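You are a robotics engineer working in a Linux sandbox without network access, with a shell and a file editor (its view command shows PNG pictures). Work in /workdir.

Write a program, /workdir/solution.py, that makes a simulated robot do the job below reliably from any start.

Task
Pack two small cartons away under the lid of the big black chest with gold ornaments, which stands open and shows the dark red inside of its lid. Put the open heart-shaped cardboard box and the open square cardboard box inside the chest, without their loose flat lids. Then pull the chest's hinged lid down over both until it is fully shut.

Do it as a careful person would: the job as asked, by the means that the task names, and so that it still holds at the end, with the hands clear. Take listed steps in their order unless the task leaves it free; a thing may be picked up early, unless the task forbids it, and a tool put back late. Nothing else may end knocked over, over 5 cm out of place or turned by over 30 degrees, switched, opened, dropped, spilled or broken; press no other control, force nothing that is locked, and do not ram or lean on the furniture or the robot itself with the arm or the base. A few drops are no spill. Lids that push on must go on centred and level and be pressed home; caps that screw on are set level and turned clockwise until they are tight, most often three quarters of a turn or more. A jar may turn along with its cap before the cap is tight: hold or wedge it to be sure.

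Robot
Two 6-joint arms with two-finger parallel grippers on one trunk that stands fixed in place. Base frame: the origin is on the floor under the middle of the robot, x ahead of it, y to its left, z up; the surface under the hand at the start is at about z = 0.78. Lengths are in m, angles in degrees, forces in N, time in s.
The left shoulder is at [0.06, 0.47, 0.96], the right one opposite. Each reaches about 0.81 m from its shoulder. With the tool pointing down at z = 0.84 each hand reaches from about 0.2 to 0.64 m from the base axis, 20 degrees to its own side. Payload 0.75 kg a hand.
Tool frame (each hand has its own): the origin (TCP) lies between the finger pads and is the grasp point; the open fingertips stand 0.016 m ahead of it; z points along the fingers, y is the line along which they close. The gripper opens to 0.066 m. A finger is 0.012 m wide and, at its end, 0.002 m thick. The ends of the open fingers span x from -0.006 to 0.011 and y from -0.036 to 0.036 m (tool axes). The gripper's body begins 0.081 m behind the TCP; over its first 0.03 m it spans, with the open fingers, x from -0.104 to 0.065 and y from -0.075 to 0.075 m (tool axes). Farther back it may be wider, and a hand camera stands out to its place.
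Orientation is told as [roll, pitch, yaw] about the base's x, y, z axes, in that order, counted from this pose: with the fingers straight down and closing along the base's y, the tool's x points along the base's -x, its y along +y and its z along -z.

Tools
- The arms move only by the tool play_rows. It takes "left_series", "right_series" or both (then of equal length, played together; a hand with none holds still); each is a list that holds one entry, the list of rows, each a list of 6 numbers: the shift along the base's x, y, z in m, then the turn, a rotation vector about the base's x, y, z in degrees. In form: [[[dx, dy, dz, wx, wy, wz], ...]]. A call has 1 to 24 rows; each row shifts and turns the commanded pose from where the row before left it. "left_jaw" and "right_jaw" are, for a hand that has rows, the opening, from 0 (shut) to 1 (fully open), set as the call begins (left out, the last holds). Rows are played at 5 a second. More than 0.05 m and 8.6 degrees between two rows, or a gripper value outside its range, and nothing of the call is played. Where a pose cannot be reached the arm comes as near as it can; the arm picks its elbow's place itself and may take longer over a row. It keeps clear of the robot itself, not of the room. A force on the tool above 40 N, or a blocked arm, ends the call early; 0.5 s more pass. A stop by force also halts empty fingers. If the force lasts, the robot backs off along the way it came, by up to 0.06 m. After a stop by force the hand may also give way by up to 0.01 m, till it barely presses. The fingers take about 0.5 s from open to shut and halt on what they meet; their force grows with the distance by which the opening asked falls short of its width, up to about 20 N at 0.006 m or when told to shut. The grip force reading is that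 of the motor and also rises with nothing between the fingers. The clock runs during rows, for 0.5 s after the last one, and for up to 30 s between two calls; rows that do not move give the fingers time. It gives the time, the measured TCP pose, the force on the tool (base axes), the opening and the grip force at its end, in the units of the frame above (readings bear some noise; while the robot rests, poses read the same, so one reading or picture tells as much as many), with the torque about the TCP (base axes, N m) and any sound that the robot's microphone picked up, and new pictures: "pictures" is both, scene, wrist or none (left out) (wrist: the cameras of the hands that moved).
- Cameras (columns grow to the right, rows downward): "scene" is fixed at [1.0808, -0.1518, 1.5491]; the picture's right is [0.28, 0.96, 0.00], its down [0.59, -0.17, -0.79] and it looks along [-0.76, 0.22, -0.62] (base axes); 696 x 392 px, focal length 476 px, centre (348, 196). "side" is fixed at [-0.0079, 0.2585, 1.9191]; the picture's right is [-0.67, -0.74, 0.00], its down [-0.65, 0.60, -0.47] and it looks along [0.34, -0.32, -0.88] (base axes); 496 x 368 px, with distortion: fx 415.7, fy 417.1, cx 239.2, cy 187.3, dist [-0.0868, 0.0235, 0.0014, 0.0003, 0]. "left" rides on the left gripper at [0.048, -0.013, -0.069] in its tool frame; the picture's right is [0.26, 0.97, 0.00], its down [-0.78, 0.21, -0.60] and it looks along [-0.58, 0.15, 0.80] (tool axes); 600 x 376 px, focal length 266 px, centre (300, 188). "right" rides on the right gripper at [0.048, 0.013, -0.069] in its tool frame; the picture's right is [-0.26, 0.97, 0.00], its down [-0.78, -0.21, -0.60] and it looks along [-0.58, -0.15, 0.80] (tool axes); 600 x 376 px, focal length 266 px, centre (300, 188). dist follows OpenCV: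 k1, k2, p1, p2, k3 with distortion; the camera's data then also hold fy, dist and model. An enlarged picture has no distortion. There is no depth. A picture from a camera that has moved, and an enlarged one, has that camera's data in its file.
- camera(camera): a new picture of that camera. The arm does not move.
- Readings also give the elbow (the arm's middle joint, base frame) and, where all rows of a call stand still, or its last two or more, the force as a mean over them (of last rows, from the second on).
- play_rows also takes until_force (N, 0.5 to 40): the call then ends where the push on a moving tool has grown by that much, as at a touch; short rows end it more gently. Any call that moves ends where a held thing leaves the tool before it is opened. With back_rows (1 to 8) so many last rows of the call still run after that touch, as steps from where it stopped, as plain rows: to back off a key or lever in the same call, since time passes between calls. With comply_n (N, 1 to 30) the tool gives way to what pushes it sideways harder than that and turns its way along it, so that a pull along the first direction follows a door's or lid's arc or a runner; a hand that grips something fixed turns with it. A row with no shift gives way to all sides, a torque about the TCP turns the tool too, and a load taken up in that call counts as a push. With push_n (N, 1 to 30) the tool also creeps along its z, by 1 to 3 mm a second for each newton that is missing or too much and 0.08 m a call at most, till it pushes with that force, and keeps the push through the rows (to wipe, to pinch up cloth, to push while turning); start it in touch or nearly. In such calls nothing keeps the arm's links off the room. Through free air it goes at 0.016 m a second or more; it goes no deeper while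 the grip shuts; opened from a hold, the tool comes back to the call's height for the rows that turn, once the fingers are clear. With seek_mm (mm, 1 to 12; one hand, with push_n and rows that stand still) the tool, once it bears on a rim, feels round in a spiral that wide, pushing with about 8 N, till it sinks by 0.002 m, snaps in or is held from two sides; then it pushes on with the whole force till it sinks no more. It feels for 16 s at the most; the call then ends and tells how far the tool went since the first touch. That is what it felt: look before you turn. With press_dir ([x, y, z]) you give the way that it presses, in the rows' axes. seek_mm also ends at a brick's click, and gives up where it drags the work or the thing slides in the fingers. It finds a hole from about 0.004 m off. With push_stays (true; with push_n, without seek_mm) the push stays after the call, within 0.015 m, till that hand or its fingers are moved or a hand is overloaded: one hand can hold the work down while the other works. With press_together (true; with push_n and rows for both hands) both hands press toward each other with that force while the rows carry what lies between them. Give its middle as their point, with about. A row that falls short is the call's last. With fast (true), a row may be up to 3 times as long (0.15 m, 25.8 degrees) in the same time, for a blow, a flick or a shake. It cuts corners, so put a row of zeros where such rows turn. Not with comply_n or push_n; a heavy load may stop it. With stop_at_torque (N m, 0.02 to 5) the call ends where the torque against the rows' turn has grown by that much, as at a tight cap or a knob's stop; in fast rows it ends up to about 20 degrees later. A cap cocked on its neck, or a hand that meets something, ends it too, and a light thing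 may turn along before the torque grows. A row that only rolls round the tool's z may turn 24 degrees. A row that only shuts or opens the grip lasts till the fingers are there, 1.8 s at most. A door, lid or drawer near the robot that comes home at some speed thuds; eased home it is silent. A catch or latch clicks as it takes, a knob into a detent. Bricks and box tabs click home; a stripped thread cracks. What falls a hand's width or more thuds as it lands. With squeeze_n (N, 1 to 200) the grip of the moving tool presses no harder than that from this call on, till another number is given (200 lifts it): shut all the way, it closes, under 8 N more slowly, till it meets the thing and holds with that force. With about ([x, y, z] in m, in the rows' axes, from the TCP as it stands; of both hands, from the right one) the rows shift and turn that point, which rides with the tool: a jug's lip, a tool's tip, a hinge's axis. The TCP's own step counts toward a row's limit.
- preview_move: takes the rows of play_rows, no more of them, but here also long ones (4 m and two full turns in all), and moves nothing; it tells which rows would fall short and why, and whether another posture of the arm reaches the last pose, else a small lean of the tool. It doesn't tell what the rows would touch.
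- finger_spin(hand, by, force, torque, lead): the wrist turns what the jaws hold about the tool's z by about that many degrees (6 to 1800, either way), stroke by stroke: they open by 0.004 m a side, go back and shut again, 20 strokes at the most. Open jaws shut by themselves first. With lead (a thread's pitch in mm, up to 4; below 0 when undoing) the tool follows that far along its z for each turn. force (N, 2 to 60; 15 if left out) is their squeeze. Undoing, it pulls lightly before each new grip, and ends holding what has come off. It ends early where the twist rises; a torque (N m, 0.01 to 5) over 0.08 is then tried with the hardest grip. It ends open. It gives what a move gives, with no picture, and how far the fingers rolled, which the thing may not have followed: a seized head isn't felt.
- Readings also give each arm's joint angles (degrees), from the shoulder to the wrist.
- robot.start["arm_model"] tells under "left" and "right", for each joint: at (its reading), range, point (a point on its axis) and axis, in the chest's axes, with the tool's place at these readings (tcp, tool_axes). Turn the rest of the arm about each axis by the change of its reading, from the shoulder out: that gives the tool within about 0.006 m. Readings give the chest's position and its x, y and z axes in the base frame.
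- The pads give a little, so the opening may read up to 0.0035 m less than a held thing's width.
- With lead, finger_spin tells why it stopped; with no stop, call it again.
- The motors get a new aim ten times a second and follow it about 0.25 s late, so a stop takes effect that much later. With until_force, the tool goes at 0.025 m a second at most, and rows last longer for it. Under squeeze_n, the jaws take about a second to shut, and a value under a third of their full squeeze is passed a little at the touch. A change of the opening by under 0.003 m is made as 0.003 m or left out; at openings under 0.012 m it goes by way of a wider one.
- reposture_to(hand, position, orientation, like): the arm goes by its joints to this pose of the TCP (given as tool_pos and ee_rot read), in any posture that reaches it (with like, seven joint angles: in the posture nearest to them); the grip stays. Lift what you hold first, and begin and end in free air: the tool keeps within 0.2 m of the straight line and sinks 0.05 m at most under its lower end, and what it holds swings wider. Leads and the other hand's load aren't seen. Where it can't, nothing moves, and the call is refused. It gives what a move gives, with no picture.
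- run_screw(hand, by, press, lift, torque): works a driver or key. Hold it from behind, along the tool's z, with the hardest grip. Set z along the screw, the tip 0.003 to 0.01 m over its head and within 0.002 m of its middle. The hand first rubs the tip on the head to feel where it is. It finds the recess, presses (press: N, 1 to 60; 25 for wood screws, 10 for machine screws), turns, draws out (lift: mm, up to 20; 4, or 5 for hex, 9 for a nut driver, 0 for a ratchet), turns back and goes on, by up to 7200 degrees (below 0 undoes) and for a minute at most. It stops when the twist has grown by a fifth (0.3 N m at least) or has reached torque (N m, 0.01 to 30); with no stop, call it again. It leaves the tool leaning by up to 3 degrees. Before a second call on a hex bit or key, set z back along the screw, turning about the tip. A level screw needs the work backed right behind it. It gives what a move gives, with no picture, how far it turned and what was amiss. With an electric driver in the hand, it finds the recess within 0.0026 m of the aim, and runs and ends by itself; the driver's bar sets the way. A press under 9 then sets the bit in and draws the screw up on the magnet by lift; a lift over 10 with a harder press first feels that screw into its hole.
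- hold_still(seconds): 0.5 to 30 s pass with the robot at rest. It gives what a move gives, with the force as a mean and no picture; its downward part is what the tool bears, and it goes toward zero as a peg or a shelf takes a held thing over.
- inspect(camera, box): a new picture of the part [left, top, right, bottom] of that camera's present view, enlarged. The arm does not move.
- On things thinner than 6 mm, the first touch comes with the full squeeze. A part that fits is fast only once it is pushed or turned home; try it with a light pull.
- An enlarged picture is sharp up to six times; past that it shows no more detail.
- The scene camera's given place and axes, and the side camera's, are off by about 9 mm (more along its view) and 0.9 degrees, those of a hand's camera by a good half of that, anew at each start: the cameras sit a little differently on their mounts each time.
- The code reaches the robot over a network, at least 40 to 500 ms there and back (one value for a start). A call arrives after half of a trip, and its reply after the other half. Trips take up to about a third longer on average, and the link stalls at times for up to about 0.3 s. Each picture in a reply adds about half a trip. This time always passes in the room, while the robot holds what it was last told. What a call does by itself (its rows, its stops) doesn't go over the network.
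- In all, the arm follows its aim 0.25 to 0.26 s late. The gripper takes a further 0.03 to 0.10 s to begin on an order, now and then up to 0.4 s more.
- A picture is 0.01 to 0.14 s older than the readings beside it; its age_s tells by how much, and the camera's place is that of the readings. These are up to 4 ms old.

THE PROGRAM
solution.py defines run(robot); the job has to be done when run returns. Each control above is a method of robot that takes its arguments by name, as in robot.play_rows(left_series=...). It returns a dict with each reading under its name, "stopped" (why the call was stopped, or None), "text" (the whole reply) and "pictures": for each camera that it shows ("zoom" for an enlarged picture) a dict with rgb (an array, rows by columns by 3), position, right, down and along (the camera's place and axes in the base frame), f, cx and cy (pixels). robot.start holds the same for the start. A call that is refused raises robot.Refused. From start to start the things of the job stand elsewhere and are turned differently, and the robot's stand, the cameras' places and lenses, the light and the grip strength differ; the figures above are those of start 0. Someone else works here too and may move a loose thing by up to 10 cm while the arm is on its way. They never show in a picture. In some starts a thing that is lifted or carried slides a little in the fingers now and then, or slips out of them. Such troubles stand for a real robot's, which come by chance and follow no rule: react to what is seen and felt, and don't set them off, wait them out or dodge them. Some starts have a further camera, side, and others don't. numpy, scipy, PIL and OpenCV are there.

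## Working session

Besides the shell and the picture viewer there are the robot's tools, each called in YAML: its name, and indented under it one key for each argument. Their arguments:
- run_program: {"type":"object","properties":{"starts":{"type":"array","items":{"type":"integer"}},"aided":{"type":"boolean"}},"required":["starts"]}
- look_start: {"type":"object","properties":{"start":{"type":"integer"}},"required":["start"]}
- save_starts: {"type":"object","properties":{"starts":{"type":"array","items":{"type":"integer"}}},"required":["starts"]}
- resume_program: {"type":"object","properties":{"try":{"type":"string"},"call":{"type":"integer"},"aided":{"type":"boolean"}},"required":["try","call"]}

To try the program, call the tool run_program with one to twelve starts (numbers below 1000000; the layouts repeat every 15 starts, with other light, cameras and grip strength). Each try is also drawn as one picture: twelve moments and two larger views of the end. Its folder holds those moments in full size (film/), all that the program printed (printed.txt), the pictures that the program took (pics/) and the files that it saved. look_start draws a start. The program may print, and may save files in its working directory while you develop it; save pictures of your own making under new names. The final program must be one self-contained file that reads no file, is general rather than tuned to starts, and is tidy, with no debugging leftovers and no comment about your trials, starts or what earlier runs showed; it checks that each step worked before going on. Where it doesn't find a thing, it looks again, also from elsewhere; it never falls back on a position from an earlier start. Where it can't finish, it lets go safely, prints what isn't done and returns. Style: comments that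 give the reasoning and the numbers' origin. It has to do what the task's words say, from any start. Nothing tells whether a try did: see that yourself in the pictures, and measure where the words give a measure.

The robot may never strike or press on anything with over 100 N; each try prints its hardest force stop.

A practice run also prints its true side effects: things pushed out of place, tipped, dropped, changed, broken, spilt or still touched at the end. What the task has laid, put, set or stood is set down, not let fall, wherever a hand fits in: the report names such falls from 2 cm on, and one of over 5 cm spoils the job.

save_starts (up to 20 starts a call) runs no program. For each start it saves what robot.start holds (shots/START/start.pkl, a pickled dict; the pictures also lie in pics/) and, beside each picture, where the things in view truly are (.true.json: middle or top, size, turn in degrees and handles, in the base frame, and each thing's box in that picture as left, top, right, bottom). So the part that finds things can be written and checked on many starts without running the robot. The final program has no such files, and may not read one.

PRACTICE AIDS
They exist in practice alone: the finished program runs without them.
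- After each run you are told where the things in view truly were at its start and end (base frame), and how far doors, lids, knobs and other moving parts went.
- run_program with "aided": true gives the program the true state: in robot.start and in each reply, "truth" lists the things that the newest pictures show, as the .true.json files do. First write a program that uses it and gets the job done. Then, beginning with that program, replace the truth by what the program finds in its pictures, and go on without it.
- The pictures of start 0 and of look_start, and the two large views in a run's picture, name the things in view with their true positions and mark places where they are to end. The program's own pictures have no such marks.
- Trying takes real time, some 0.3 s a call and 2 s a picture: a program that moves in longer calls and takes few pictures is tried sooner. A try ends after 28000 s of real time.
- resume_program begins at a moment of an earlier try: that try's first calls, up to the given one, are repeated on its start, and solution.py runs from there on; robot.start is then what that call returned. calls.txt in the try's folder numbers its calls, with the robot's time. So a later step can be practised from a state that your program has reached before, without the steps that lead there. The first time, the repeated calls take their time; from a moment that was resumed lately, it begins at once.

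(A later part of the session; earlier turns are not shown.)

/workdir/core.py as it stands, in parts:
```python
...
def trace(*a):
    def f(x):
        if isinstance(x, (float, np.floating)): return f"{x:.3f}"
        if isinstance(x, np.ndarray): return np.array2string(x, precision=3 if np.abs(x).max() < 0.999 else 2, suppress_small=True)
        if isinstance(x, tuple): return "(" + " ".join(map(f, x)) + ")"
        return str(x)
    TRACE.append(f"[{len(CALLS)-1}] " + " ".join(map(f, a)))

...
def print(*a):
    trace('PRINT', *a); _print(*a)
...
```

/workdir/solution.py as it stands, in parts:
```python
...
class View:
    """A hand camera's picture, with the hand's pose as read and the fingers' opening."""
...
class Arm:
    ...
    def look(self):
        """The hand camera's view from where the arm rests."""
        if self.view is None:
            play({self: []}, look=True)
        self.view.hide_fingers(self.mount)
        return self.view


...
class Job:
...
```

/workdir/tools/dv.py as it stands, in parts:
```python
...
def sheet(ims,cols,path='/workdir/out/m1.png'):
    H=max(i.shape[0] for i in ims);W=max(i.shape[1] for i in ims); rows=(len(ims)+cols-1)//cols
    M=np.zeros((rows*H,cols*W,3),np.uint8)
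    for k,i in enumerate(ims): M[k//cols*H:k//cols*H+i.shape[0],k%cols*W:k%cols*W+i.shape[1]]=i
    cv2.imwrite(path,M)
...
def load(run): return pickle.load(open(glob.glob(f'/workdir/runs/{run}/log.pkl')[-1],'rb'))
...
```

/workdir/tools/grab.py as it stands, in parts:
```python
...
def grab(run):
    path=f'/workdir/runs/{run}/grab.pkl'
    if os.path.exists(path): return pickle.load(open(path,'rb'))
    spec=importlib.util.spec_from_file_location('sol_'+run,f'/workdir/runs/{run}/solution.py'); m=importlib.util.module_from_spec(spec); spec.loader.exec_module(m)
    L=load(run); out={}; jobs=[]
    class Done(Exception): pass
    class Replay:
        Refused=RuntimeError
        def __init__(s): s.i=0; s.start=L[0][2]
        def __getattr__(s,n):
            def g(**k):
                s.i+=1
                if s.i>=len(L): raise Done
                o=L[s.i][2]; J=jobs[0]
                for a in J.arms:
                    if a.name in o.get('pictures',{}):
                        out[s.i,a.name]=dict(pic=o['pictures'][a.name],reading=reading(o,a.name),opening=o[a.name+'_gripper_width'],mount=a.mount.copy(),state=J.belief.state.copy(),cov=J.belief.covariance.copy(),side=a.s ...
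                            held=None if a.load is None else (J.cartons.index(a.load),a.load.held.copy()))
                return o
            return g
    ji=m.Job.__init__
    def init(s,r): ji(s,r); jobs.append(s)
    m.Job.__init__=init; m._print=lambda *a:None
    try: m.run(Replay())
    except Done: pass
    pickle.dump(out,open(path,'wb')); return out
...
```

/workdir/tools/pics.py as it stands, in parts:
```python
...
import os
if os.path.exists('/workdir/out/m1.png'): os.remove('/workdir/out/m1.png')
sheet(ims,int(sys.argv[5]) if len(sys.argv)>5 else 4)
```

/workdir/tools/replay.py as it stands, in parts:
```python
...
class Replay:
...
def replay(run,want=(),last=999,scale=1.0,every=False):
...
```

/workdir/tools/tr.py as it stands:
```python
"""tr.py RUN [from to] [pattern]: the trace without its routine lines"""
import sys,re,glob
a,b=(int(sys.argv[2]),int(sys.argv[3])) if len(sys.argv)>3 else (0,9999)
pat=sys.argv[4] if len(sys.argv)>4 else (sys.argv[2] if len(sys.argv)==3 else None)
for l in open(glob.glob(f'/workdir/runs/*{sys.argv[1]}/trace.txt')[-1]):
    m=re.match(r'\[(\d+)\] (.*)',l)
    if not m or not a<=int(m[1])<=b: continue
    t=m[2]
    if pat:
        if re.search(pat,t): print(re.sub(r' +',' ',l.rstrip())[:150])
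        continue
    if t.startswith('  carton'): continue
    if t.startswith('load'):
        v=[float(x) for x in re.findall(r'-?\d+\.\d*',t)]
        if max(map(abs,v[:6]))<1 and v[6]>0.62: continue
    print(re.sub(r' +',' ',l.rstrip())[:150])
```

View /workdir/runs/016_start64/film.png

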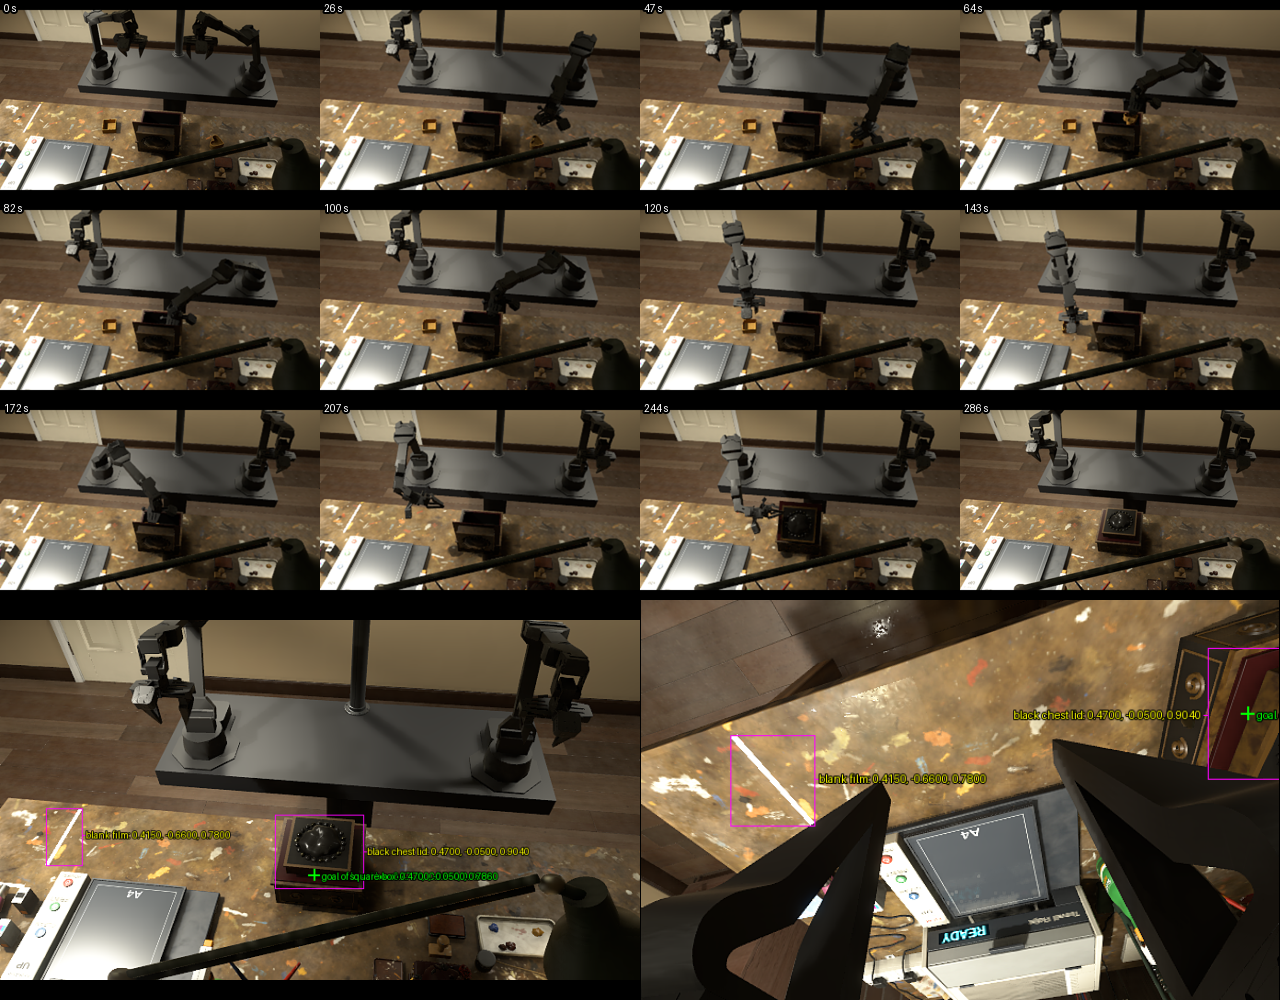

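run_program:
  starts: [61,62,63,66,67,68,69,70]

```text
start 61: the program ran to its end; ended at 321 s after 147 calls; force stops 0; side effects: none; picture: runs/017_start61/film.png
truly, at the start (base frame, m): heart box middle [0.351, 0.254, 0.794], turned -45.0 degrees; black chest top [0.42, 0.0, 0.786], turned -90.0 degrees; square box middle [0.465, -0.21, 0.797], turned 38.0 degrees; black chest lid middle [0.558, 0.0, 0.973], turned to 100.0 degrees (shut 0.0, open 100.0); black chest middle [0.42, 0.0, 0.83], turned -90.0 degrees; blank film middle [0.365, -0.61, 0.78], its own corners [[0.47, -0.462, 0.78], [0.26, -0.462, 0.78], [0.26, -0.758, 0.78], [0.47, -0.759, 0.78]], 100% lying open; power key middle [0.55, -0.632, 0.831], slid to -0.0 (shut 0.0, open 0.002)
truly, at the end (base frame, m): heart box middle [0.425, 0.043, 0.8], turned 15.0 degrees; black chest top [0.42, 0.0, 0.786], turned -90.0 degrees; square box middle [0.46, -0.049, 0.803], turned 0.0 degrees; black chest lid middle [0.42, 0.0, 0.904], turned to -0.0 degrees (shut 0.0, open 100.0); blank film middle [0.365, -0.61, 0.78], its own corners [[0.47, -0.462, 0.78], [0.26, -0.462, 0.78], [0.26, -0.758, 0.78], [0.47, -0.759, 0.78]], 100% lying open; power key middle [0.55, -0.632, 0.831], slid to -0.0 (shut 0.0, open 0.002); palette middle [0.55, 0.495, 0.786], turned -87.0 degrees
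truly, parts that move: black chest lid turns from 0 (shut) to 100 (open) degrees: 100 at the start, -0 to 100 on the way, -0 at the end; power key slides from 0 (shut) to 2 (open) mm: -0 at the start, -0 to -0 on the way, -0 at the end; plant spray bottle trigger turns from 0 (shut) to 20 (open) degrees: -0 at the start, -0 to -0 on the way, -0 at the end; printer tray slides from 0 (shut) to 348 (open) mm: 0 at the start, 0 to 0 on the way, 0 at the end; print key slides from 0 (shut) to 2 (open) mm: -0 at the start, -0 to -0 on the way, -0 at the end; lamp switch turns from -11 (shut) to 11 (open) degrees: 11 at the start, 11 to 11 on the way, 11 at the end; printer lid turns from 0 (shut) to 105 (open) degrees: -0 at the start, -0 to -0 on the way, -0 at the end; lamp arm turns from 0 (shut) to 80 (open) degrees: 0 at the start, 0 to 0 on the way, 0 at the end
Trying again: the heart-shaped box is no longer where it was.
Both boxes stand in the chest.
Trying again: the chest is not seen.
Trying again: the chest is not seen.
Trying again: the chest is not seen.
Giving up: the lid could not be shut.
Not done: the lid is not known to be shut.

start 62: the program ran to its end; ended at 340 s after 141 calls; force stops 0; side effects: none; picture: runs/017_start62/film.png
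truly, at the start (base frame, m): heart box middle [0.482, 0.259, 0.794], turned -119.0 degrees; black chest top [0.42, 0.05, 0.786], turned -90.0 degrees; square box middle [0.481, -0.159, 0.797], turned -94.0 degrees; black chest lid middle [0.558, 0.05, 0.973], turned to 100.0 degrees (shut 0.0, open 100.0); blank film middle [0.365, -0.56, 0.78], its own corners [[0.47, -0.412, 0.78], [0.26, -0.412, 0.78], [0.26, -0.708, 0.78], [0.47, -0.709, 0.78]], 100% lying open; black chest middle [0.42, 0.05, 0.83], turned -90.0 degrees; power key middle [0.55, -0.582, 0.831], slid to -0.0 (shut 0.0, open 0.002)
truly, at the end (base frame, m): heart box middle [0.389, 0.104, 0.8], turned 165.0 degrees; square box middle [0.409, 0.002, 0.803], turned -89.0 degrees; black chest lid middle [0.42, 0.051, 0.904], turned to -0.0 degrees (shut 0.0, open 100.0); blank film middle [0.365, -0.56, 0.78], its own corners [[0.47, -0.412, 0.78], [0.26, -0.412, 0.78], [0.26, -0.708, 0.78], [0.47, -0.709, 0.78]], 100% lying open; power key middle [0.55, -0.582, 0.831], slid to -0.0 (shut 0.0, open 0.002); ink pad middle [0.54, 0.375, 0.787], turned -90.0 degrees; palette middle [0.55, 0.545, 0.786], turned -87.0 degrees
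truly, parts that move: black chest lid turns from 0 (shut) to 100 (open) degrees: 100 at the start, -0 to 100 on the way, -0 at the end; power key slides from 0 (shut) to 2 (open) mm: -0 at the start, -0 to -0 on the way, -0 at the end; plant spray bottle trigger turns from 0 (shut) to 20 (open) degrees: -0 at the start, -0 to -0 on the way, -0 at the end; printer tray slides from 0 (shut) to 348 (open) mm: 0 at the start, 0 to 0 on the way, 0 at the end
Trying again: the square box is no longer where it was.
Both boxes stand in the chest.
Trying again: the chest is not seen.
Trying again: the chest is not seen.
Trying again: the chest is not seen.
Giving up: the lid could not be shut.
Not done: the lid is not known to be shut.

start 63: the program ran to its end; ended at 317 s after 141 calls; force stops 0; side effects: none; picture: runs/017_start63/film.png
truly, at the start (base frame, m): heart box middle [0.41, 0.207, 0.794], turned 176.0 degrees; black chest top [0.42, 0.0, 0.786], turned -90.0 degrees; square box middle [0.401, -0.259, 0.797], turned -33.0 degrees; black chest lid middle [0.558, 0.0, 0.973], turned to 100.0 degrees (shut 0.0, open 100.0); black chest middle [0.42, 0.0, 0.83], turned -90.0 degrees
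truly, at the end (base frame, m): heart box middle [0.447, 0.049, 0.8], turned -150.0 degrees; square box middle [0.424, -0.036, 0.803], turned -15.0 degrees; black chest lid middle [0.42, 0.0, 0.904], turned to -0.0 degrees (shut 0.0, open 100.0); blank film middle [0.365, -0.61, 0.78], its own corners [[0.47, -0.462, 0.78], [0.26, -0.462, 0.78], [0.26, -0.759, 0.78], [0.47, -0.759, 0.78]], 100% lying open; palette middle [0.55, 0.495, 0.786], turned -88.0 degrees; ink pad middle [0.54, 0.325, 0.787], turned -90.0 degrees; power key middle [0.55, -0.633, 0.831], slid to -0.0 (shut 0.0, open 0.002)
truly, parts that move: black chest lid turns from 0 (shut) to 100 (open) degrees: 100 at the start, -0 to 100 on the way, -0 at the end; power key slides from 0 (shut) to 2 (open) mm: -0 at the start, -0 to -0 on the way, -0 at the end; plant spray bottle trigger turns from 0 (shut) to 20 (open) degrees: -0 at the start, -0 to -0 on the way, -0 at the end; printer tray slides from 0 (shut) to 348 (open) mm: 0 at the start, 0 to 0 on the way, 0 at the end
Both boxes stand in the chest.
Trying again: the chest is not seen from the side.
Trying again: the chest is not seen from the side.
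Trying again: the chest is not seen from the side.
Giving up: the lid could not be shut.
Not done: the lid is not known to be shut.

start 66: the program ran to its end; ended at 264 s after 129 calls; force stops 0; side effects: none; picture: runs/017_start66/film.png
truly, at the start (base frame, m): heart box middle [0.379, 0.237, 0.794], turned -95.0 degrees; black chest top [0.42, 0.05, 0.786], turned -90.0 degrees; square box middle [0.414, -0.258, 0.797], turned 142.0 degrees; black chest lid middle [0.558, 0.05, 0.973], turned to 100.0 degrees (shut 0.0, open 100.0); black chest middle [0.42, 0.05, 0.83], turned -90.0 degrees
truly, at the end (base frame, m): heart box middle [0.413, 0.094, 0.8], turned 16.0 degrees; square box middle [0.423, 0.002, 0.803], turned -179.0 degrees; black chest lid middle [0.42, 0.05, 0.904], turned to -0.0 degrees (shut 0.0, open 100.0); blank film middle [0.365, -0.56, 0.78], its own corners [[0.47, -0.412, 0.78], [0.26, -0.412, 0.78], [0.26, -0.708, 0.78], [0.47, -0.709, 0.78]], 100% lying open; power key middle [0.55, -0.582, 0.831], slid to -0.0 (shut 0.0, open 0.002); ink pad middle [0.54, 0.375, 0.787], turned -90.0 degrees; palette middle [0.55, 0.545, 0.786], turned -87.0 degrees
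truly, parts that move: black chest lid turns from 0 (shut) to 100 (open) degrees: 100 at the start, -0 to 100 on the way, -0 at the end; power key slides from 0 (shut) to 2 (open) mm: -0 at the start, -0 to -0 on the way, -0 at the end; plant spray bottle trigger turns from 0 (shut) to 20 (open) degrees: -0 at the start, -0 to -0 on the way, -0 at the end; printer tray slides from 0 (shut) to 348 (open) mm: 0 at the start, 0 to 0 on the way, 0 at the end; print key slides from 0 (shut) to 2 (open) mm: -0 at the start, -0 to -0 on the way, -0 at the end
Both boxes stand in the chest.
Trying again: the chest is not seen from the side.
Trying again: the chest is not seen.
Trying again: the chest is not seen.
Giving up: the lid could not be shut.
Not done: the lid is not known to be shut.

start 67: the program ran to its end; ended at 268 s after 127 calls; force stops 0; side effects: none; picture: runs/017_start67/film.png
truly, at the start (base frame, m): heart box middle [0.407, 0.304, 0.794], turned 140.0 degrees; black chest top [0.42, 0.0, 0.786], turned -90.0 degrees; square box middle [0.42, -0.281, 0.797], turned 180.0 degrees; black chest lid middle [0.558, 0.0, 0.973], turned to 100.0 degrees (shut 0.0, open 100.0); black chest middle [0.42, 0.0, 0.83], turned -90.0 degrees
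truly, at the end (base frame, m): heart box middle [0.445, 0.05, 0.8], turned -150.0 degrees; square box middle [0.448, -0.05, 0.803], turned -180.0 degrees; black chest lid middle [0.42, 0.0, 0.904], turned to -0.0 degrees (shut 0.0, open 100.0); blank film middle [0.365, -0.61, 0.78], its own corners [[0.47, -0.462, 0.78], [0.26, -0.462, 0.78], [0.26, -0.759, 0.78], [0.47, -0.759, 0.78]], 100% lying open; palette middle [0.55, 0.495, 0.786], turned -88.0 degrees; ink pad middle [0.54, 0.325, 0.787], turned -90.0 degrees; power key middle [0.55, -0.633, 0.831], slid to -0.0 (shut 0.0, open 0.002)
truly, parts that move: black chest lid turns from 0 (shut) to 100 (open) degrees: 100 at the start, -0 to 100 on the way, -0 at the end; power key slides from 0 (shut) to 2 (open) mm: -0 at the start, -0 to -0 on the way, -0 at the end; plant spray bottle trigger turns from 0 (shut) to 20 (open) degrees: -0 at the start, -0 to -0 on the way, -0 at the end; printer tray slides from 0 (shut) to 348 (open) mm: 0 at the start, 0 to 0 on the way, 0 at the end; print key slides from 0 (shut) to 2 (open) mm: -0 at the start, -0 to -0 on the way, -0 at the end
Both boxes stand in the chest.
Trying again: the chest is not seen.
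Trying again: the chest is not seen.
Trying again: the chest is not seen.
Giving up: the lid could not be shut.
Not done: the lid is not known to be shut.

start 68: the program ran to its end; ended at 269 s after 149 calls; force stops 0; side effects: none; picture: runs/017_start68/film.png
truly, at the start (base frame, m): heart box middle [0.366, 0.23, 0.794], turned -177.0 degrees; black chest top [0.42, 0.0, 0.786], turned -90.0 degrees; square box middle [0.435, -0.188, 0.797], turned -134.0 degrees; black chest lid middle [0.558, 0.0, 0.973], turned to 100.0 degrees (shut 0.0, open 100.0); black chest middle [0.42, 0.0, 0.83], turned -90.0 degrees
truly, at the end (base frame, m): heart box middle [0.406, 0.048, 0.8], turned -105.0 degrees; black chest top [0.42, 0.0, 0.786], turned -90.0 degrees; square box middle [0.423, -0.046, 0.803], turned -180.0 degrees; black chest lid middle [0.558, 0.0, 0.973], turned to 100.0 degrees (shut 0.0, open 100.0); blank film middle [0.365, -0.61, 0.78], its own corners [[0.47, -0.462, 0.78], [0.26, -0.462, 0.78], [0.26, -0.759, 0.78], [0.47, -0.759, 0.78]], 100% lying open; power key middle [0.55, -0.633, 0.831], slid to -0.0 (shut 0.0, open 0.002); palette middle [0.55, 0.495, 0.786], turned -88.0 degrees; ink pad middle [0.54, 0.325, 0.787], turned -90.0 degrees
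truly, parts that move: black chest lid turns from 0 (shut) to 100 (open) degrees: 100 at the start, 100 to 100 on the way, 100 at the end; power key slides from 0 (shut) to 2 (open) mm: -0 at the start, -0 to -0 on the way, -0 at the end; printer tray slides from 0 (shut) to 348 (open) mm: 0 at the start, 0 to 0 on the way, 0 at the end; plant spray bottle trigger turns from 0 (shut) to 20 (open) degrees: -0 at the start, -0 to -0 on the way, -0 at the end
Trying again: the square box is not seen in the fingers.
Trying again: the square box is not seen in the fingers.
Trying again: the square box is not seen in the fingers.
Trying again: the square box is not seen in the fingers.
Trying again: the square box is not seen in the fingers.
Giving up: the square box could not be packed.
Not done: the lid is not known to be shut.

start 69: the program ran to its end; ended at 270 s after 128 calls; force stops 0; side effects: none; picture: runs/017_start69/film.png
truly, at the start (base frame, m): heart box middle [0.435, 0.223, 0.794], turned -28.0 degrees; black chest top [0.42, -0.05, 0.786], turned -90.0 degrees; square box middle [0.311, -0.255, 0.797], turned -82.0 degrees; black chest lid middle [0.558, -0.05, 0.973], turned to 100.0 degrees (shut 0.0, open 100.0); black chest middle [0.42, -0.05, 0.83], turned -90.0 degrees
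truly, at the end (base frame, m): heart box middle [0.407, -0.006, 0.8], turned -45.0 degrees; black chest top [0.42, -0.05, 0.786], turned -90.0 degrees; square box middle [0.46, -0.098, 0.803], turned -90.0 degrees; black chest lid middle [0.42, -0.05, 0.904], turned to -0.0 degrees (shut 0.0, open 100.0); blank film middle [0.365, -0.66, 0.78], its own corners [[0.47, -0.512, 0.78], [0.26, -0.512, 0.78], [0.26, -0.808, 0.78], [0.47, -0.809, 0.78]], 100% lying open; palette middle [0.55, 0.445, 0.786], turned -87.0 degrees; jar lid middle [0.55, 0.595, 0.787], turned -90.0 degrees
truly, parts that move: black chest lid turns from 0 (shut) to 100 (open) degrees: 100 at the start, -0 to 100 on the way, -0 at the end; plant spray bottle trigger turns from 0 (shut) to 20 (open) degrees: -0 at the start, -0 to -0 on the way, -0 at the end; printer tray slides from 0 (shut) to 348 (open) mm: 0 at the start, 0 to 0 on the way, 0 at the end; printer lid turns from 0 (shut) to 105 (open) degrees: -0 at the start, -0 to -0 on the way, -0 at the end; lamp arm turns from 0 (shut) to 80 (open) degrees: 0 at the start, 0 to 0 on the way, 0 at the end
Both boxes stand in the chest.
Trying again: the chest is not seen.
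Trying again: the chest is not seen.
Trying again: the chest is not seen.
Giving up: the lid could not be shut.
Not done: the lid is not known to be shut.

start 70: the program ran to its end; ended at 235 s after 125 calls; force stops 0; side effects: none; picture: runs/017_start70/film.png
truly, at the start (base frame, m): heart box middle [0.357, 0.171, 0.794], turned -34.0 degrees; black chest top [0.42, 0.0, 0.786], turned -90.0 degrees; square box middle [0.426, -0.227, 0.797], turned 50.0 degrees; black chest lid middle [0.558, 0.0, 0.973], turned to 100.0 degrees (shut 0.0, open 100.0); black chest middle [0.42, 0.0, 0.83], turned -90.0 degrees
truly, at the end (base frame, m): heart box middle [0.391, 0.05, 0.8], turned 104.0 degrees; square box middle [0.447, -0.05, 0.803], turned 1.0 degrees; black chest lid middle [0.42, -0.001, 0.904], turned to -0.0 degrees (shut 0.0, open 100.0); blank film middle [0.365, -0.61, 0.78], its own corners [[0.47, -0.462, 0.78], [0.26, -0.462, 0.78], [0.26, -0.759, 0.78], [0.47, -0.759, 0.78]], 100% lying open; palette middle [0.55, 0.495, 0.786], turned -88.0 degrees; power key middle [0.55, -0.633, 0.831], slid to -0.0 (shut 0.0, open 0.002); ink pad middle [0.54, 0.325, 0.787], turned -90.0 degrees
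truly, parts that move: black chest lid turns from 0 (shut) to 100 (open) degrees: 100 at the start, -0 to 100 on the way, -0 at the end; power key slides from 0 (shut) to 2 (open) mm: -0 at the start, -0 to -0 on the way, -0 at the end; plant spray bottle trigger turns from 0 (shut) to 20 (open) degrees: -0 at the start, -0 to -0 on the way, -0 at the end; printer tray slides from 0 (shut) to 348 (open) mm: 0 at the start, 0 to 0 on the way, 0 at the end; print key slides from 0 (shut) to 2 (open) mm: -0 at the start, -0 to -0 on the way, -0 at the end
Both boxes stand in the chest.
Trying again: the chest is not seen.
Trying again: the chest is not seen.
Trying again: the chest is not seen.
Giving up: the lid could not be shut.
Not done: the lid is not known to be shut.
```

```bash
cd /workdir/tools && python tr.py 017_start70 116 122 | head -24; echo; python tr.py 017_start63 118 126 | head -20; python replay.py 017_start70 119 120 all 1.0 | tail -3
```

```text
[116] lid 12 [-0.01 -2.12 0.71] [0.321 0.501 0.394]
[117] track chest 0.696 0.253 [-18.43 -8.43 -6.58 1.06 -2.78 -3.68] [0.418 0. ] [ 1.65 14.13]
[119] lid out [ 0.92 1.39 -3.16] 0.066
[120] HEARD heard: thud

[121] lid 96.799 [-3.81 1.52 16.02] [-0.49 -1.61 0.18]
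[122] lid 90 [-2.52 0.29 2.36] [-0.002 -0.284 0.215]
[123] lid 80 [ 0.72 0.09 -2.47] [0.121 0.127 0.513]
[124] lid 70 [ 0.52 -0.2 -4.4 ] [0.206 0.448 0.529]
[125] lid 60 [-0.725 0.818 0.968] [ 0.166 -0.142 0.621]
[126] lid 50 [ 1.79 0.84 -0.22] [ 0.339 -0.033 0.396]Traceback (most recent call last):
  File "/workdir/tools/replay.py", line 35, in <module>
    if want: sheet(ims,2 if (sc and sc[0]>1) or len(ims)==4 else 3)
             ~~~~~^^^^^^^^^^^^^^^^^^^^^^^^^^^^^^^^^^^^^^^^^^^^^^^^^
  File "/workdir/tools/dv.py", line 20, in sheet
    H=max(i.shape[0] for i in ims);W=max(i.shape[1] for i in ims); rows=(len(ims)+cols-1)//cols
ValueError: max() iterable argument is empty
```

```bash
cd /workdir/tools && python tr.py 017_start70 121 126 | head -14; echo; python tr.py 017_start63 132 141 | head -14; rm -f ../out/m1.png; python replay.py 017_start70 123 1.5 | tail -3
```

```text
[123] PRINT Trying again: the chest is not seen.
[123] PRINT Trying again: the chest is not seen.
[123] PRINT Trying again: the chest is not seen.
[123] PRINT Giving up: the lid could not be shut.
[123] PRINT Not done: the lid is not known to be shut.
[123] travel left [0.28 0.45 1.12] 12 0.067 0.030
[124] travel right [ 0.28 -0.45 1.12] 1 0.343 0.030

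[132] lid 12 [-0.54 -1.79 1.13] [ 0.128 -0.065 0.357]
[133] track chest 0.631 0.190 [-11.7 -4.32 -2.1 0.24 0.89 -1.19] [0.418 0.001] [ 1.15 13.61]
[135] HEARD heard: thud
[135] lid out [ 0.04 0.6 -5.54] 0.065
[139] PRINT Giving up: the lid could not be shut.
[139] PRINT Not done: the lid is not known to be shut.
[139] travel left [0.28 0.45 1.12] 12 0.067 0.030
[140] travel right [ 0.28 -0.45 1.12] 1 0.344 0.030Traceback (most recent call last):
  File "/workdir/tools/replay.py", line 35, in <module>
    if want: sheet(ims,2 if (sc and sc[0]>1) or len(ims)==4 else 3)
             ~~~~~^^^^^^^^^^^^^^^^^^^^^^^^^^^^^^^^^^^^^^^^^^^^^^^^^
  File "/workdir/tools/dv.py", line 20, in sheet
    H=max(i.shape[0] for i in ims);W=max(i.shape[1] for i in ims); rows=(len(ims)+cols-1)//cols
ValueError: max() iterable argument is empty
```

```bash
cd /workdir/tools && python tr.py 017_start63 92 120 | head -40; echo; python tr.py 017_start66 88 104 | head -20; python tr.py 017_start68 60 100 | head -40
```

```text
[93] travel right [ 0.3 -0.11 1.1 ] 8 0.076 0.030
[94] track chest 0.691 0.785 [-1.24 -1.55 1.22 -0.49 -1.18 0.56] [ 0.418 -0.001] [ 0.84 101.07]
[94] PRINT Both boxes stand in the chest.
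[94] travel right [ 0.28 -0.45 1.12] 12 0.201 0.030
[95] travel left [0.3 0.1 1.11] 12 0.215 0.030
[96] track chest 0.662 0.861 [-3.45 3.67 -2.07 1.78 -0.68 1.83] [ 0.418 -0.001] [ 0.77 101.17]
[96] travel left [0.5 0.21 1.03] 33 0.087 0.030
[98] travel left [0.56 0.19 1.02] 5 0.070 0.030
[99] track chest 0.550 0.456 [-8.02 -4.36 -3.44 1.19 1.6 -1.42] [ 0.418 -0. ] [ 1.03 100.94]
[99] PRINT Trying again: the chest is not seen from the side.
[99] travel left [0.3 0.11 1.11] 38 0.052 0.030
[101] track chest 0.662 0.861 [-2.84 3.76 -1.92 1.72 -0.58 1.93] [ 0.417 -0.001] [ 0.79 101.35]
[101] travel left [0.5 0.21 1.03] 33 0.087 0.030
[103] travel left [0.56 0.19 1.02] 5 0.070 0.030
[104] track chest 0.549 0.456 [-8.39 -4.39 -3.66 1.11 1.56 -1.59] [ 0.418 -0. ] [ 1.06 100.86]
[104] PRINT Trying again: the chest is not seen from the side.
[104] travel left [0.29 0.11 1.11] 38 0.053 0.030
[106] track chest 0.659 0.861 [-2.71 3.21 -0.65 1.84 -0.42 1.99] [ 0.417 -0. ] [ 0.76 101.47]
[106] travel left [0.5 0.21 1.03] 34 0.088 0.030
[108] travel left [0.56 0.19 1.02] 5 0.070 0.030
[109] track chest 0.548 0.468 [-8.17 -2.45 -1. 1.05 1.47 -1.41] [ 0.418 -0. ] [ 0.95 100.85]
[109] PRINT Trying again: the chest is not seen from the side.
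[109] travel left [0.29 0.11 1.11] 38 0.053 0.030
[111] track chest 0.665 0.861 [-2.52 3.32 -0.66 1.79 -0.3 1.86] [ 0.417 -0. ] [ 0.79 101.46]
[111] travel left [0.5 0.21 1.03] 34 0.088 0.030
[113] travel left [0.56 0.19 1.02] 5 0.070 0.030
[114] track chest 0.551 0.468 [-8.06 -2.49 -2.03 0.87 1.65 -1.53] [ 0.418 -0. ] [ 1. 101.03]
[117] track chest 0.592 0.291 [-8.55 -3.69 -3.56 0.95 1.44 -1.14] [0.418 0. ] [ 1.08 100.8 ]

[89] track chest 0.845 0.253 [ 0.38 -2.43 -0.44 -0.59 -2.05 1.82] [0.422 0.045] [ -0.25 100.92]
[89] travel right [ 0.31 -0.06 1.1 ] 10 0.069 0.030
[90] track chest 0.740 0.759 [ 0.42 -3.24 0.08 -0.03 -1.85 1.43] [0.422 0.045] [ -0.38 100.94]
[90] PRINT Both boxes stand in the chest.
[90] travel right [ 0.28 -0.45 1.12] 13 0.192 0.030
[91] travel left [0.3 0.14 1.1 ] 11 0.205 0.030
[92] track chest 0.825 0.848 [ 0.21 1.68 -0.08 -0.1 3.88 -0.56] [0.422 0.045] [ -0.23 100.79]
[92] travel left [0.5 0.25 1.03] 33 0.087 0.030
[94] travel left [0.57 0.23 1.02] 5 0.070 0.030
[95] track chest 0.475 0.228 [ 7.57 5.48 1.5 -4.03 -0.56 2.6 ] [0.422 0.045] [ -0.32 100.85]
[95] PRINT Trying again: the chest is not seen from the side.
[95] travel left [0.3 0.14 1.1 ] 37 0.054 0.030
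[97] track chest 0.828 0.848 [ 0.48 1.53 0.28 -0.12 3.95 -0.52] [0.422 0.045] [ -0.24 100.8 ]
[97] travel left [0.5 0.25 1.03] 33 0.087 0.030
[99] travel left [0.57 0.23 1.02] 5 0.070 0.030
[100] track chest 0.642 0.241 [12.86 5.85 13.95 -4.32 -0.95 0.65] [0.422 0.045] [ -0.23 100.52]
[104] track chest 0.787 0.266 [13.37 5.54 15.26 -4.46 -0.61 0.27] [0.422 0.045] [ -0.23 100.25]
[60] at grip [-0.38 1.03 1.63] [ 0.27 -0.037 0.289]
[64] load [-7.98 0.6 1.95] [ 0.61 3.03 -0.32] 0.393 0.271 0.001
[64] load [-0.14 0.098 -0.122] [ 0.186 0.091 -0.211] 0.372 0.271 0.001
[64] PRINT Trying again: the square box is not seen in the fingers.
[69] load [-0.34 -0.77 2.56] [-0.686 0.752 0.818] 0.297 0.312 0.001
[69] load [-0.01 -0.117 0.17 ] [-0.201 0.011 0.019] 0.303 0.312 0.001
[69] PRINT Trying again: the square box is not seen in the fingers.
[74] load [ 0.35 0.43 -1.73] [ 0.52 -0.281 0.078] 0.307 0.292 0.001
[74] load [ 0.049 0.055 -0.207] [ 0.121 -0.031 0.043] 0.309 0.292 0.001
[74] PRINT Trying again: the square box is not seen in the fingers.
[79] load [ 2.14 -0.77 1.02] [-0.65 -3.8 0.44] 0.357 0.292 0.001
[79] load [ 0.042 0.024 -0.246] [0.109 0.008 0.074] 0.381 0.271 0.001
[79] PRINT Trying again: the square box is not seen in the fingers.
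[84] load [-1.95 1.42 -3.06] [ 1.32 3.48 -1.08] 0.331 0.271 0.001
[84] load [ 0.72 1.39 -1.6 ] [ 2.19 -0.54 1.26] 0.360 0.250 0.001
[84] PRINT Trying again: the square box is not seen in the fingers.
[88] load [ 2.15 1.2 -4.65] [ 1.93 -3.67 -0.5 ] 0.501 0.208 0.001
[88] load [-0.06 2.35 0.72] [1.23 0.11 0.4 ] 0.542 0.208 0.001
[93] at floor [-1.57 -1.42 -4.41] [-0.401 0.572 0.58 ]
```

```bash
cd /workdir/tools && python - <<'E'
from replay import *
import os
if os.path.exists('/workdir/out/m1.png'): os.remove('/workdir/out/m1.png')
ims=replay('017_start63',[99],99,1.3,True)+replay('017_start66',[95,100],100,1.3,True)+replay('017_start68',[64],64,1.3,True)
sheet(ims,2)
E
```

```text
(no output)
```

View /workdir/out/m1.png

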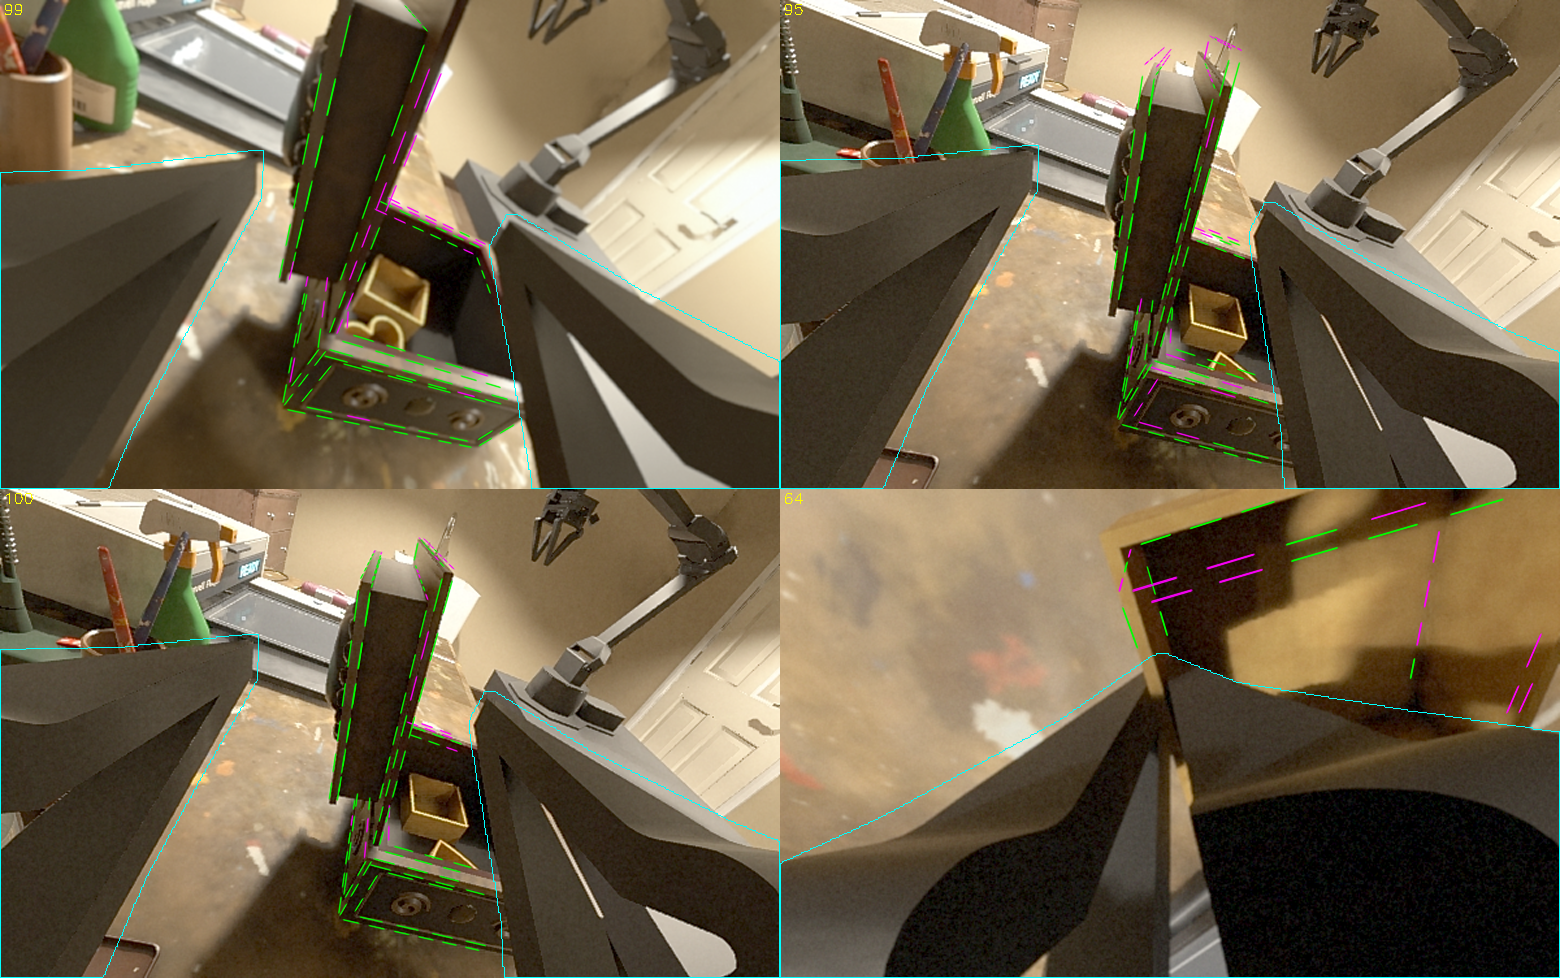

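```bash
cd /workdir/tools && cat > blur.py <<'E'
from dv import *
import os
def blur(rgb):
    g=np.log(rgb.astype(np.float32).mean(2)+12)
    def top(s):
        b=cv2.GaussianBlur(g,(0,0),s); return np.percentile(np.hypot(*np.gradient(b)),99.5)
    return top(0.7)/top(2.5), top(0.7)
for run in sorted(os.listdir('/workdir/runs')):
    if run<'014': continue
    L=load(run); s=run
    for h in('left','right'):
        v=np.array([blur(o['pictures'][h]['rgb']) for n,k,o in L if h in o.get('pictures',{})])
        s+=f' | {h[0]} f{L[0][2]["pictures"][h]["f"]:.0f} {np.median(v[:,0]):.2f} ({v[:,0].min():.2f}..{v[:,0].max():.2f}) first {v[0,0]:.2f} {v[1,0]:.2f}'
    import re
    T=open(f'/workdir/runs/{run}/trace.txt').read()
    sup=[float(x) for x in re.findall(r'track chest (\S+)',T)]; ld=[float(x) for x in re.findall(r'load .*\] (\S+) \S+ \S+\n',T)][1::2]
    print(s,f'chest {np.percentile(sup,10):.2f} {np.median(sup):.2f} load {min(ld):.2f} {np.median(ld):.2f}')
E
python blur.py
```

```text
014_start30 | l f266 2.11 (1.95..2.33) first 2.33 2.15 | r f266 2.12 (2.09..2.14) first 2.09 2.14 chest 0.69 0.72 load 0.68 0.68
014_start34 | l f266 2.29 (2.07..2.52) first 2.52 2.35 | r f266 2.69 (2.42..3.04) first 2.69 2.62 chest 0.59 0.80 load 0.77 0.83
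014_start35 | l f266 2.61 (2.24..2.76) first 2.60 2.60 | r f266 2.54 (2.31..2.70) first 2.65 2.67 chest 0.63 0.77 load 0.81 0.85
014_start42 | l f266 2.14 (1.95..2.38) first 2.11 2.11 | r f266 2.20 (2.02..2.31) first 2.26 2.17 chest 0.55 0.70 load 0.72 0.81
015_start45 | l f266 2.08 (1.92..2.29) first 2.29 2.18 | r f266 2.38 (1.93..2.68) first 2.39 2.39 chest 0.66 0.70 load 0.68 0.75
015_start49 | l f266 2.51 (2.36..2.80) first 2.66 2.55 | r f266 2.42 (2.19..2.68) first 2.53 2.40 chest 0.71 0.78 load 0.76 0.81
015_start50 | l f266 2.59 (2.29..2.87) first 2.55 2.59 | r f266 2.13 (1.80..2.19) first 2.15 2.14 chest 0.64 0.78 load 0.67 0.77
015_start57 | l f266 2.27 (2.04..2.56) first 2.38 2.51 | r f266 2.14 (2.09..2.27) first 2.27 2.14 chest 0.72 0.75 load 0.75 0.80
016_start57 | l f266 2.36 (2.19..2.60) first 2.38 2.51 | r f266 2.18 (1.81..2.27) first 2.27 2.14 chest 0.66 0.74 load 0.67 0.76
016_start60 | l f266 2.46 (2.06..2.75) first 2.72 2.53 | r f266 2.43 (2.20..2.74) first 2.48 2.44 chest 0.71 0.76 load 0.73 0.78
016_start64 | l f266 2.21 (1.97..2.40) first 2.25 2.31 | r f266 2.54 (2.33..2.73) first 2.58 2.53 chest 0.68 0.77 load 0.72 0.79
016_start65 | l f266 2.38 (2.10..2.58) first 2.38 2.49 | r f266 2.12 (1.77..2.20) first 2.11 2.09 chest 0.62 0.73 load 0.68 0.75
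017_start61 | l f266 2.42 (2.18..2.57) first 2.52 2.50 | r f266 2.15 (1.68..2.36) first 2.22 2.15 chest 0.64 0.69 load 0.72 0.86
017_start62 | l f266 2.64 (2.15..2.84) first 2.64 2.67 | r f266 2.67 (2.19..2.80) first 2.74 2.74 chest 0.70 0.76 load 0.63 0.76
017_start63 | l f266 1.94 (1.73..2.13) first 2.13 1.95 | r f266 2.20 (2.12..2.33) first 2.32 2.25 chest 0.55 0.66 load 0.66 0.72
017_start66 | l f266 2.49 (2.16..2.78) first 2.51 2.56 | r f266 2.56 (2.49..2.72) first 2.63 2.54 chest 0.66 0.75 load 0.77 0.82
017_start67 | l f266 2.30 (1.79..2.54) first 2.33 2.39 | r f266 2.31 (2.08..2.43) first 2.37 2.36 chest 0.65 0.74 load 0.68 0.75
017_start68 | l f266 2.57 (2.38..2.74) first 2.74 2.70 | r f266 1.98 (1.86..2.11) first 1.99 2.00 chest 0.58 0.72 load 0.30 0.72
017_start69 | l f266 2.43 (2.33..2.59) first 2.59 2.43 | r f266 2.44 (2.18..2.64) first 2.52 2.49 chest 0.69 0.75 load 0.59 0.78
017_start70 | l f266 2.57 (2.31..2.75) first 2.56 2.65 | r f266 2.40 (2.13..2.69) first 2.65 2.55 chest 0.70 0.75 load 0.72 0.81
```

```bash
cd /workdir/tools && cat > cases.py <<'E'
"""cases.py RUN...: replays each run with its own solution.py and stores the inputs of every fit"""
from dv import *
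import importlib.util,os
from replay import Replay,Done
for run in sys.argv[1:]:
    spec=importlib.util.spec_from_file_location('m',f'/workdir/runs/{run}/solution.py'); m=importlib.util.module_from_spec(spec); spec.loader.exec_module(m)
    L=load(run); r=Replay(L); r.last=9999; C=[]; m._print=lambda *a:None
    vi=m.View.__init__
    def init(s,p,*a): vi(s,p,*a); s.call=r.i
    m.View.__init__=init
    def common(J,arm):
        v=arm.look()
        return dict(run=run,call=v.call,arm=arm.name,mount=arm.mount.copy(),state=J.belief.state.copy(),cov=J.belief.covariance.copy(),dirs=dict(J.belief.directions),zs=[c.z for c in J.cartons],load=arm.load and J.cartons.index(arm.load),held=arm.load and arm.load.held.copy())
    s0,l0=m.Job.sight,m.Job.measure_load
    def sight(J,arm,thing,span,guess=None,z=None):
        c=common(J,arm); s=s0(J,arm,thing,span,guess,z)
        C.append(dict(c,kind=sys._getframe(1).f_code.co_name if sys._getframe(1).f_code.co_name[0]!='<' else sys._getframe(2).f_code.co_name,thing=([J.chest]+J.cartons).index(thing),span=span,guess=guess,z=z,out=s.state,support=s.support,seen=s.seen)); return s
    def ml(J,arm):
        c=common(J,arm)
        try: return l0(J,arm)
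        finally: C.append(dict(c,kind='load',out=arm.load.held.copy()))
    m.Job.sight,m.Job.measure_load=sight,ml
    t=time.time()
    try: m.run(r)
    except Done: pass
    pickle.dump(C,open(f'/workdir/runs/{run}/cases.pkl','wb')); print(run,len(C),r.i,len(L),round(time.time()-t))
E
export OMP_NUM_THREADS=1 OPENBLAS_NUM_THREADS=1
python cases.py 016_start57 016_start60 016_start64 016_start65 017_start61 017_start62 015_start45 015_start50 > ../out/c1.txt & python cases.py 017_start63 017_start66 017_start67 017_start68 017_start69 017_start70 015_start49 014_start42 > ../out/c2.txt; wait; cat ../out/c1.txt ../out/c2.txt
```

```text
016_start57 109 129 130 30
016_start60 105 144 145 28
016_start64 88 125 126 29
016_start65 88 125 126 26
017_start61 105 147 148 40
017_start62 109 141 142 43
015_start45 97 151 152 18
015_start50 80 131 132 24
017_start63 100 141 142 33
017_start66 92 129 130 31
017_start67 88 127 128 31
017_start68 99 149 150 37
017_start69 88 128 129 29
017_start70 88 125 126 26
015_start49 107 177 178 26Traceback (most recent call last):
  File "/workdir/tools/cases.py", line 14, in <module>
    s0,l0=m.Job.sight,m.Job.measure_load
          ^^^^^^^^^^^
AttributeError: type object 'Job' has no attribute 'sight'
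```

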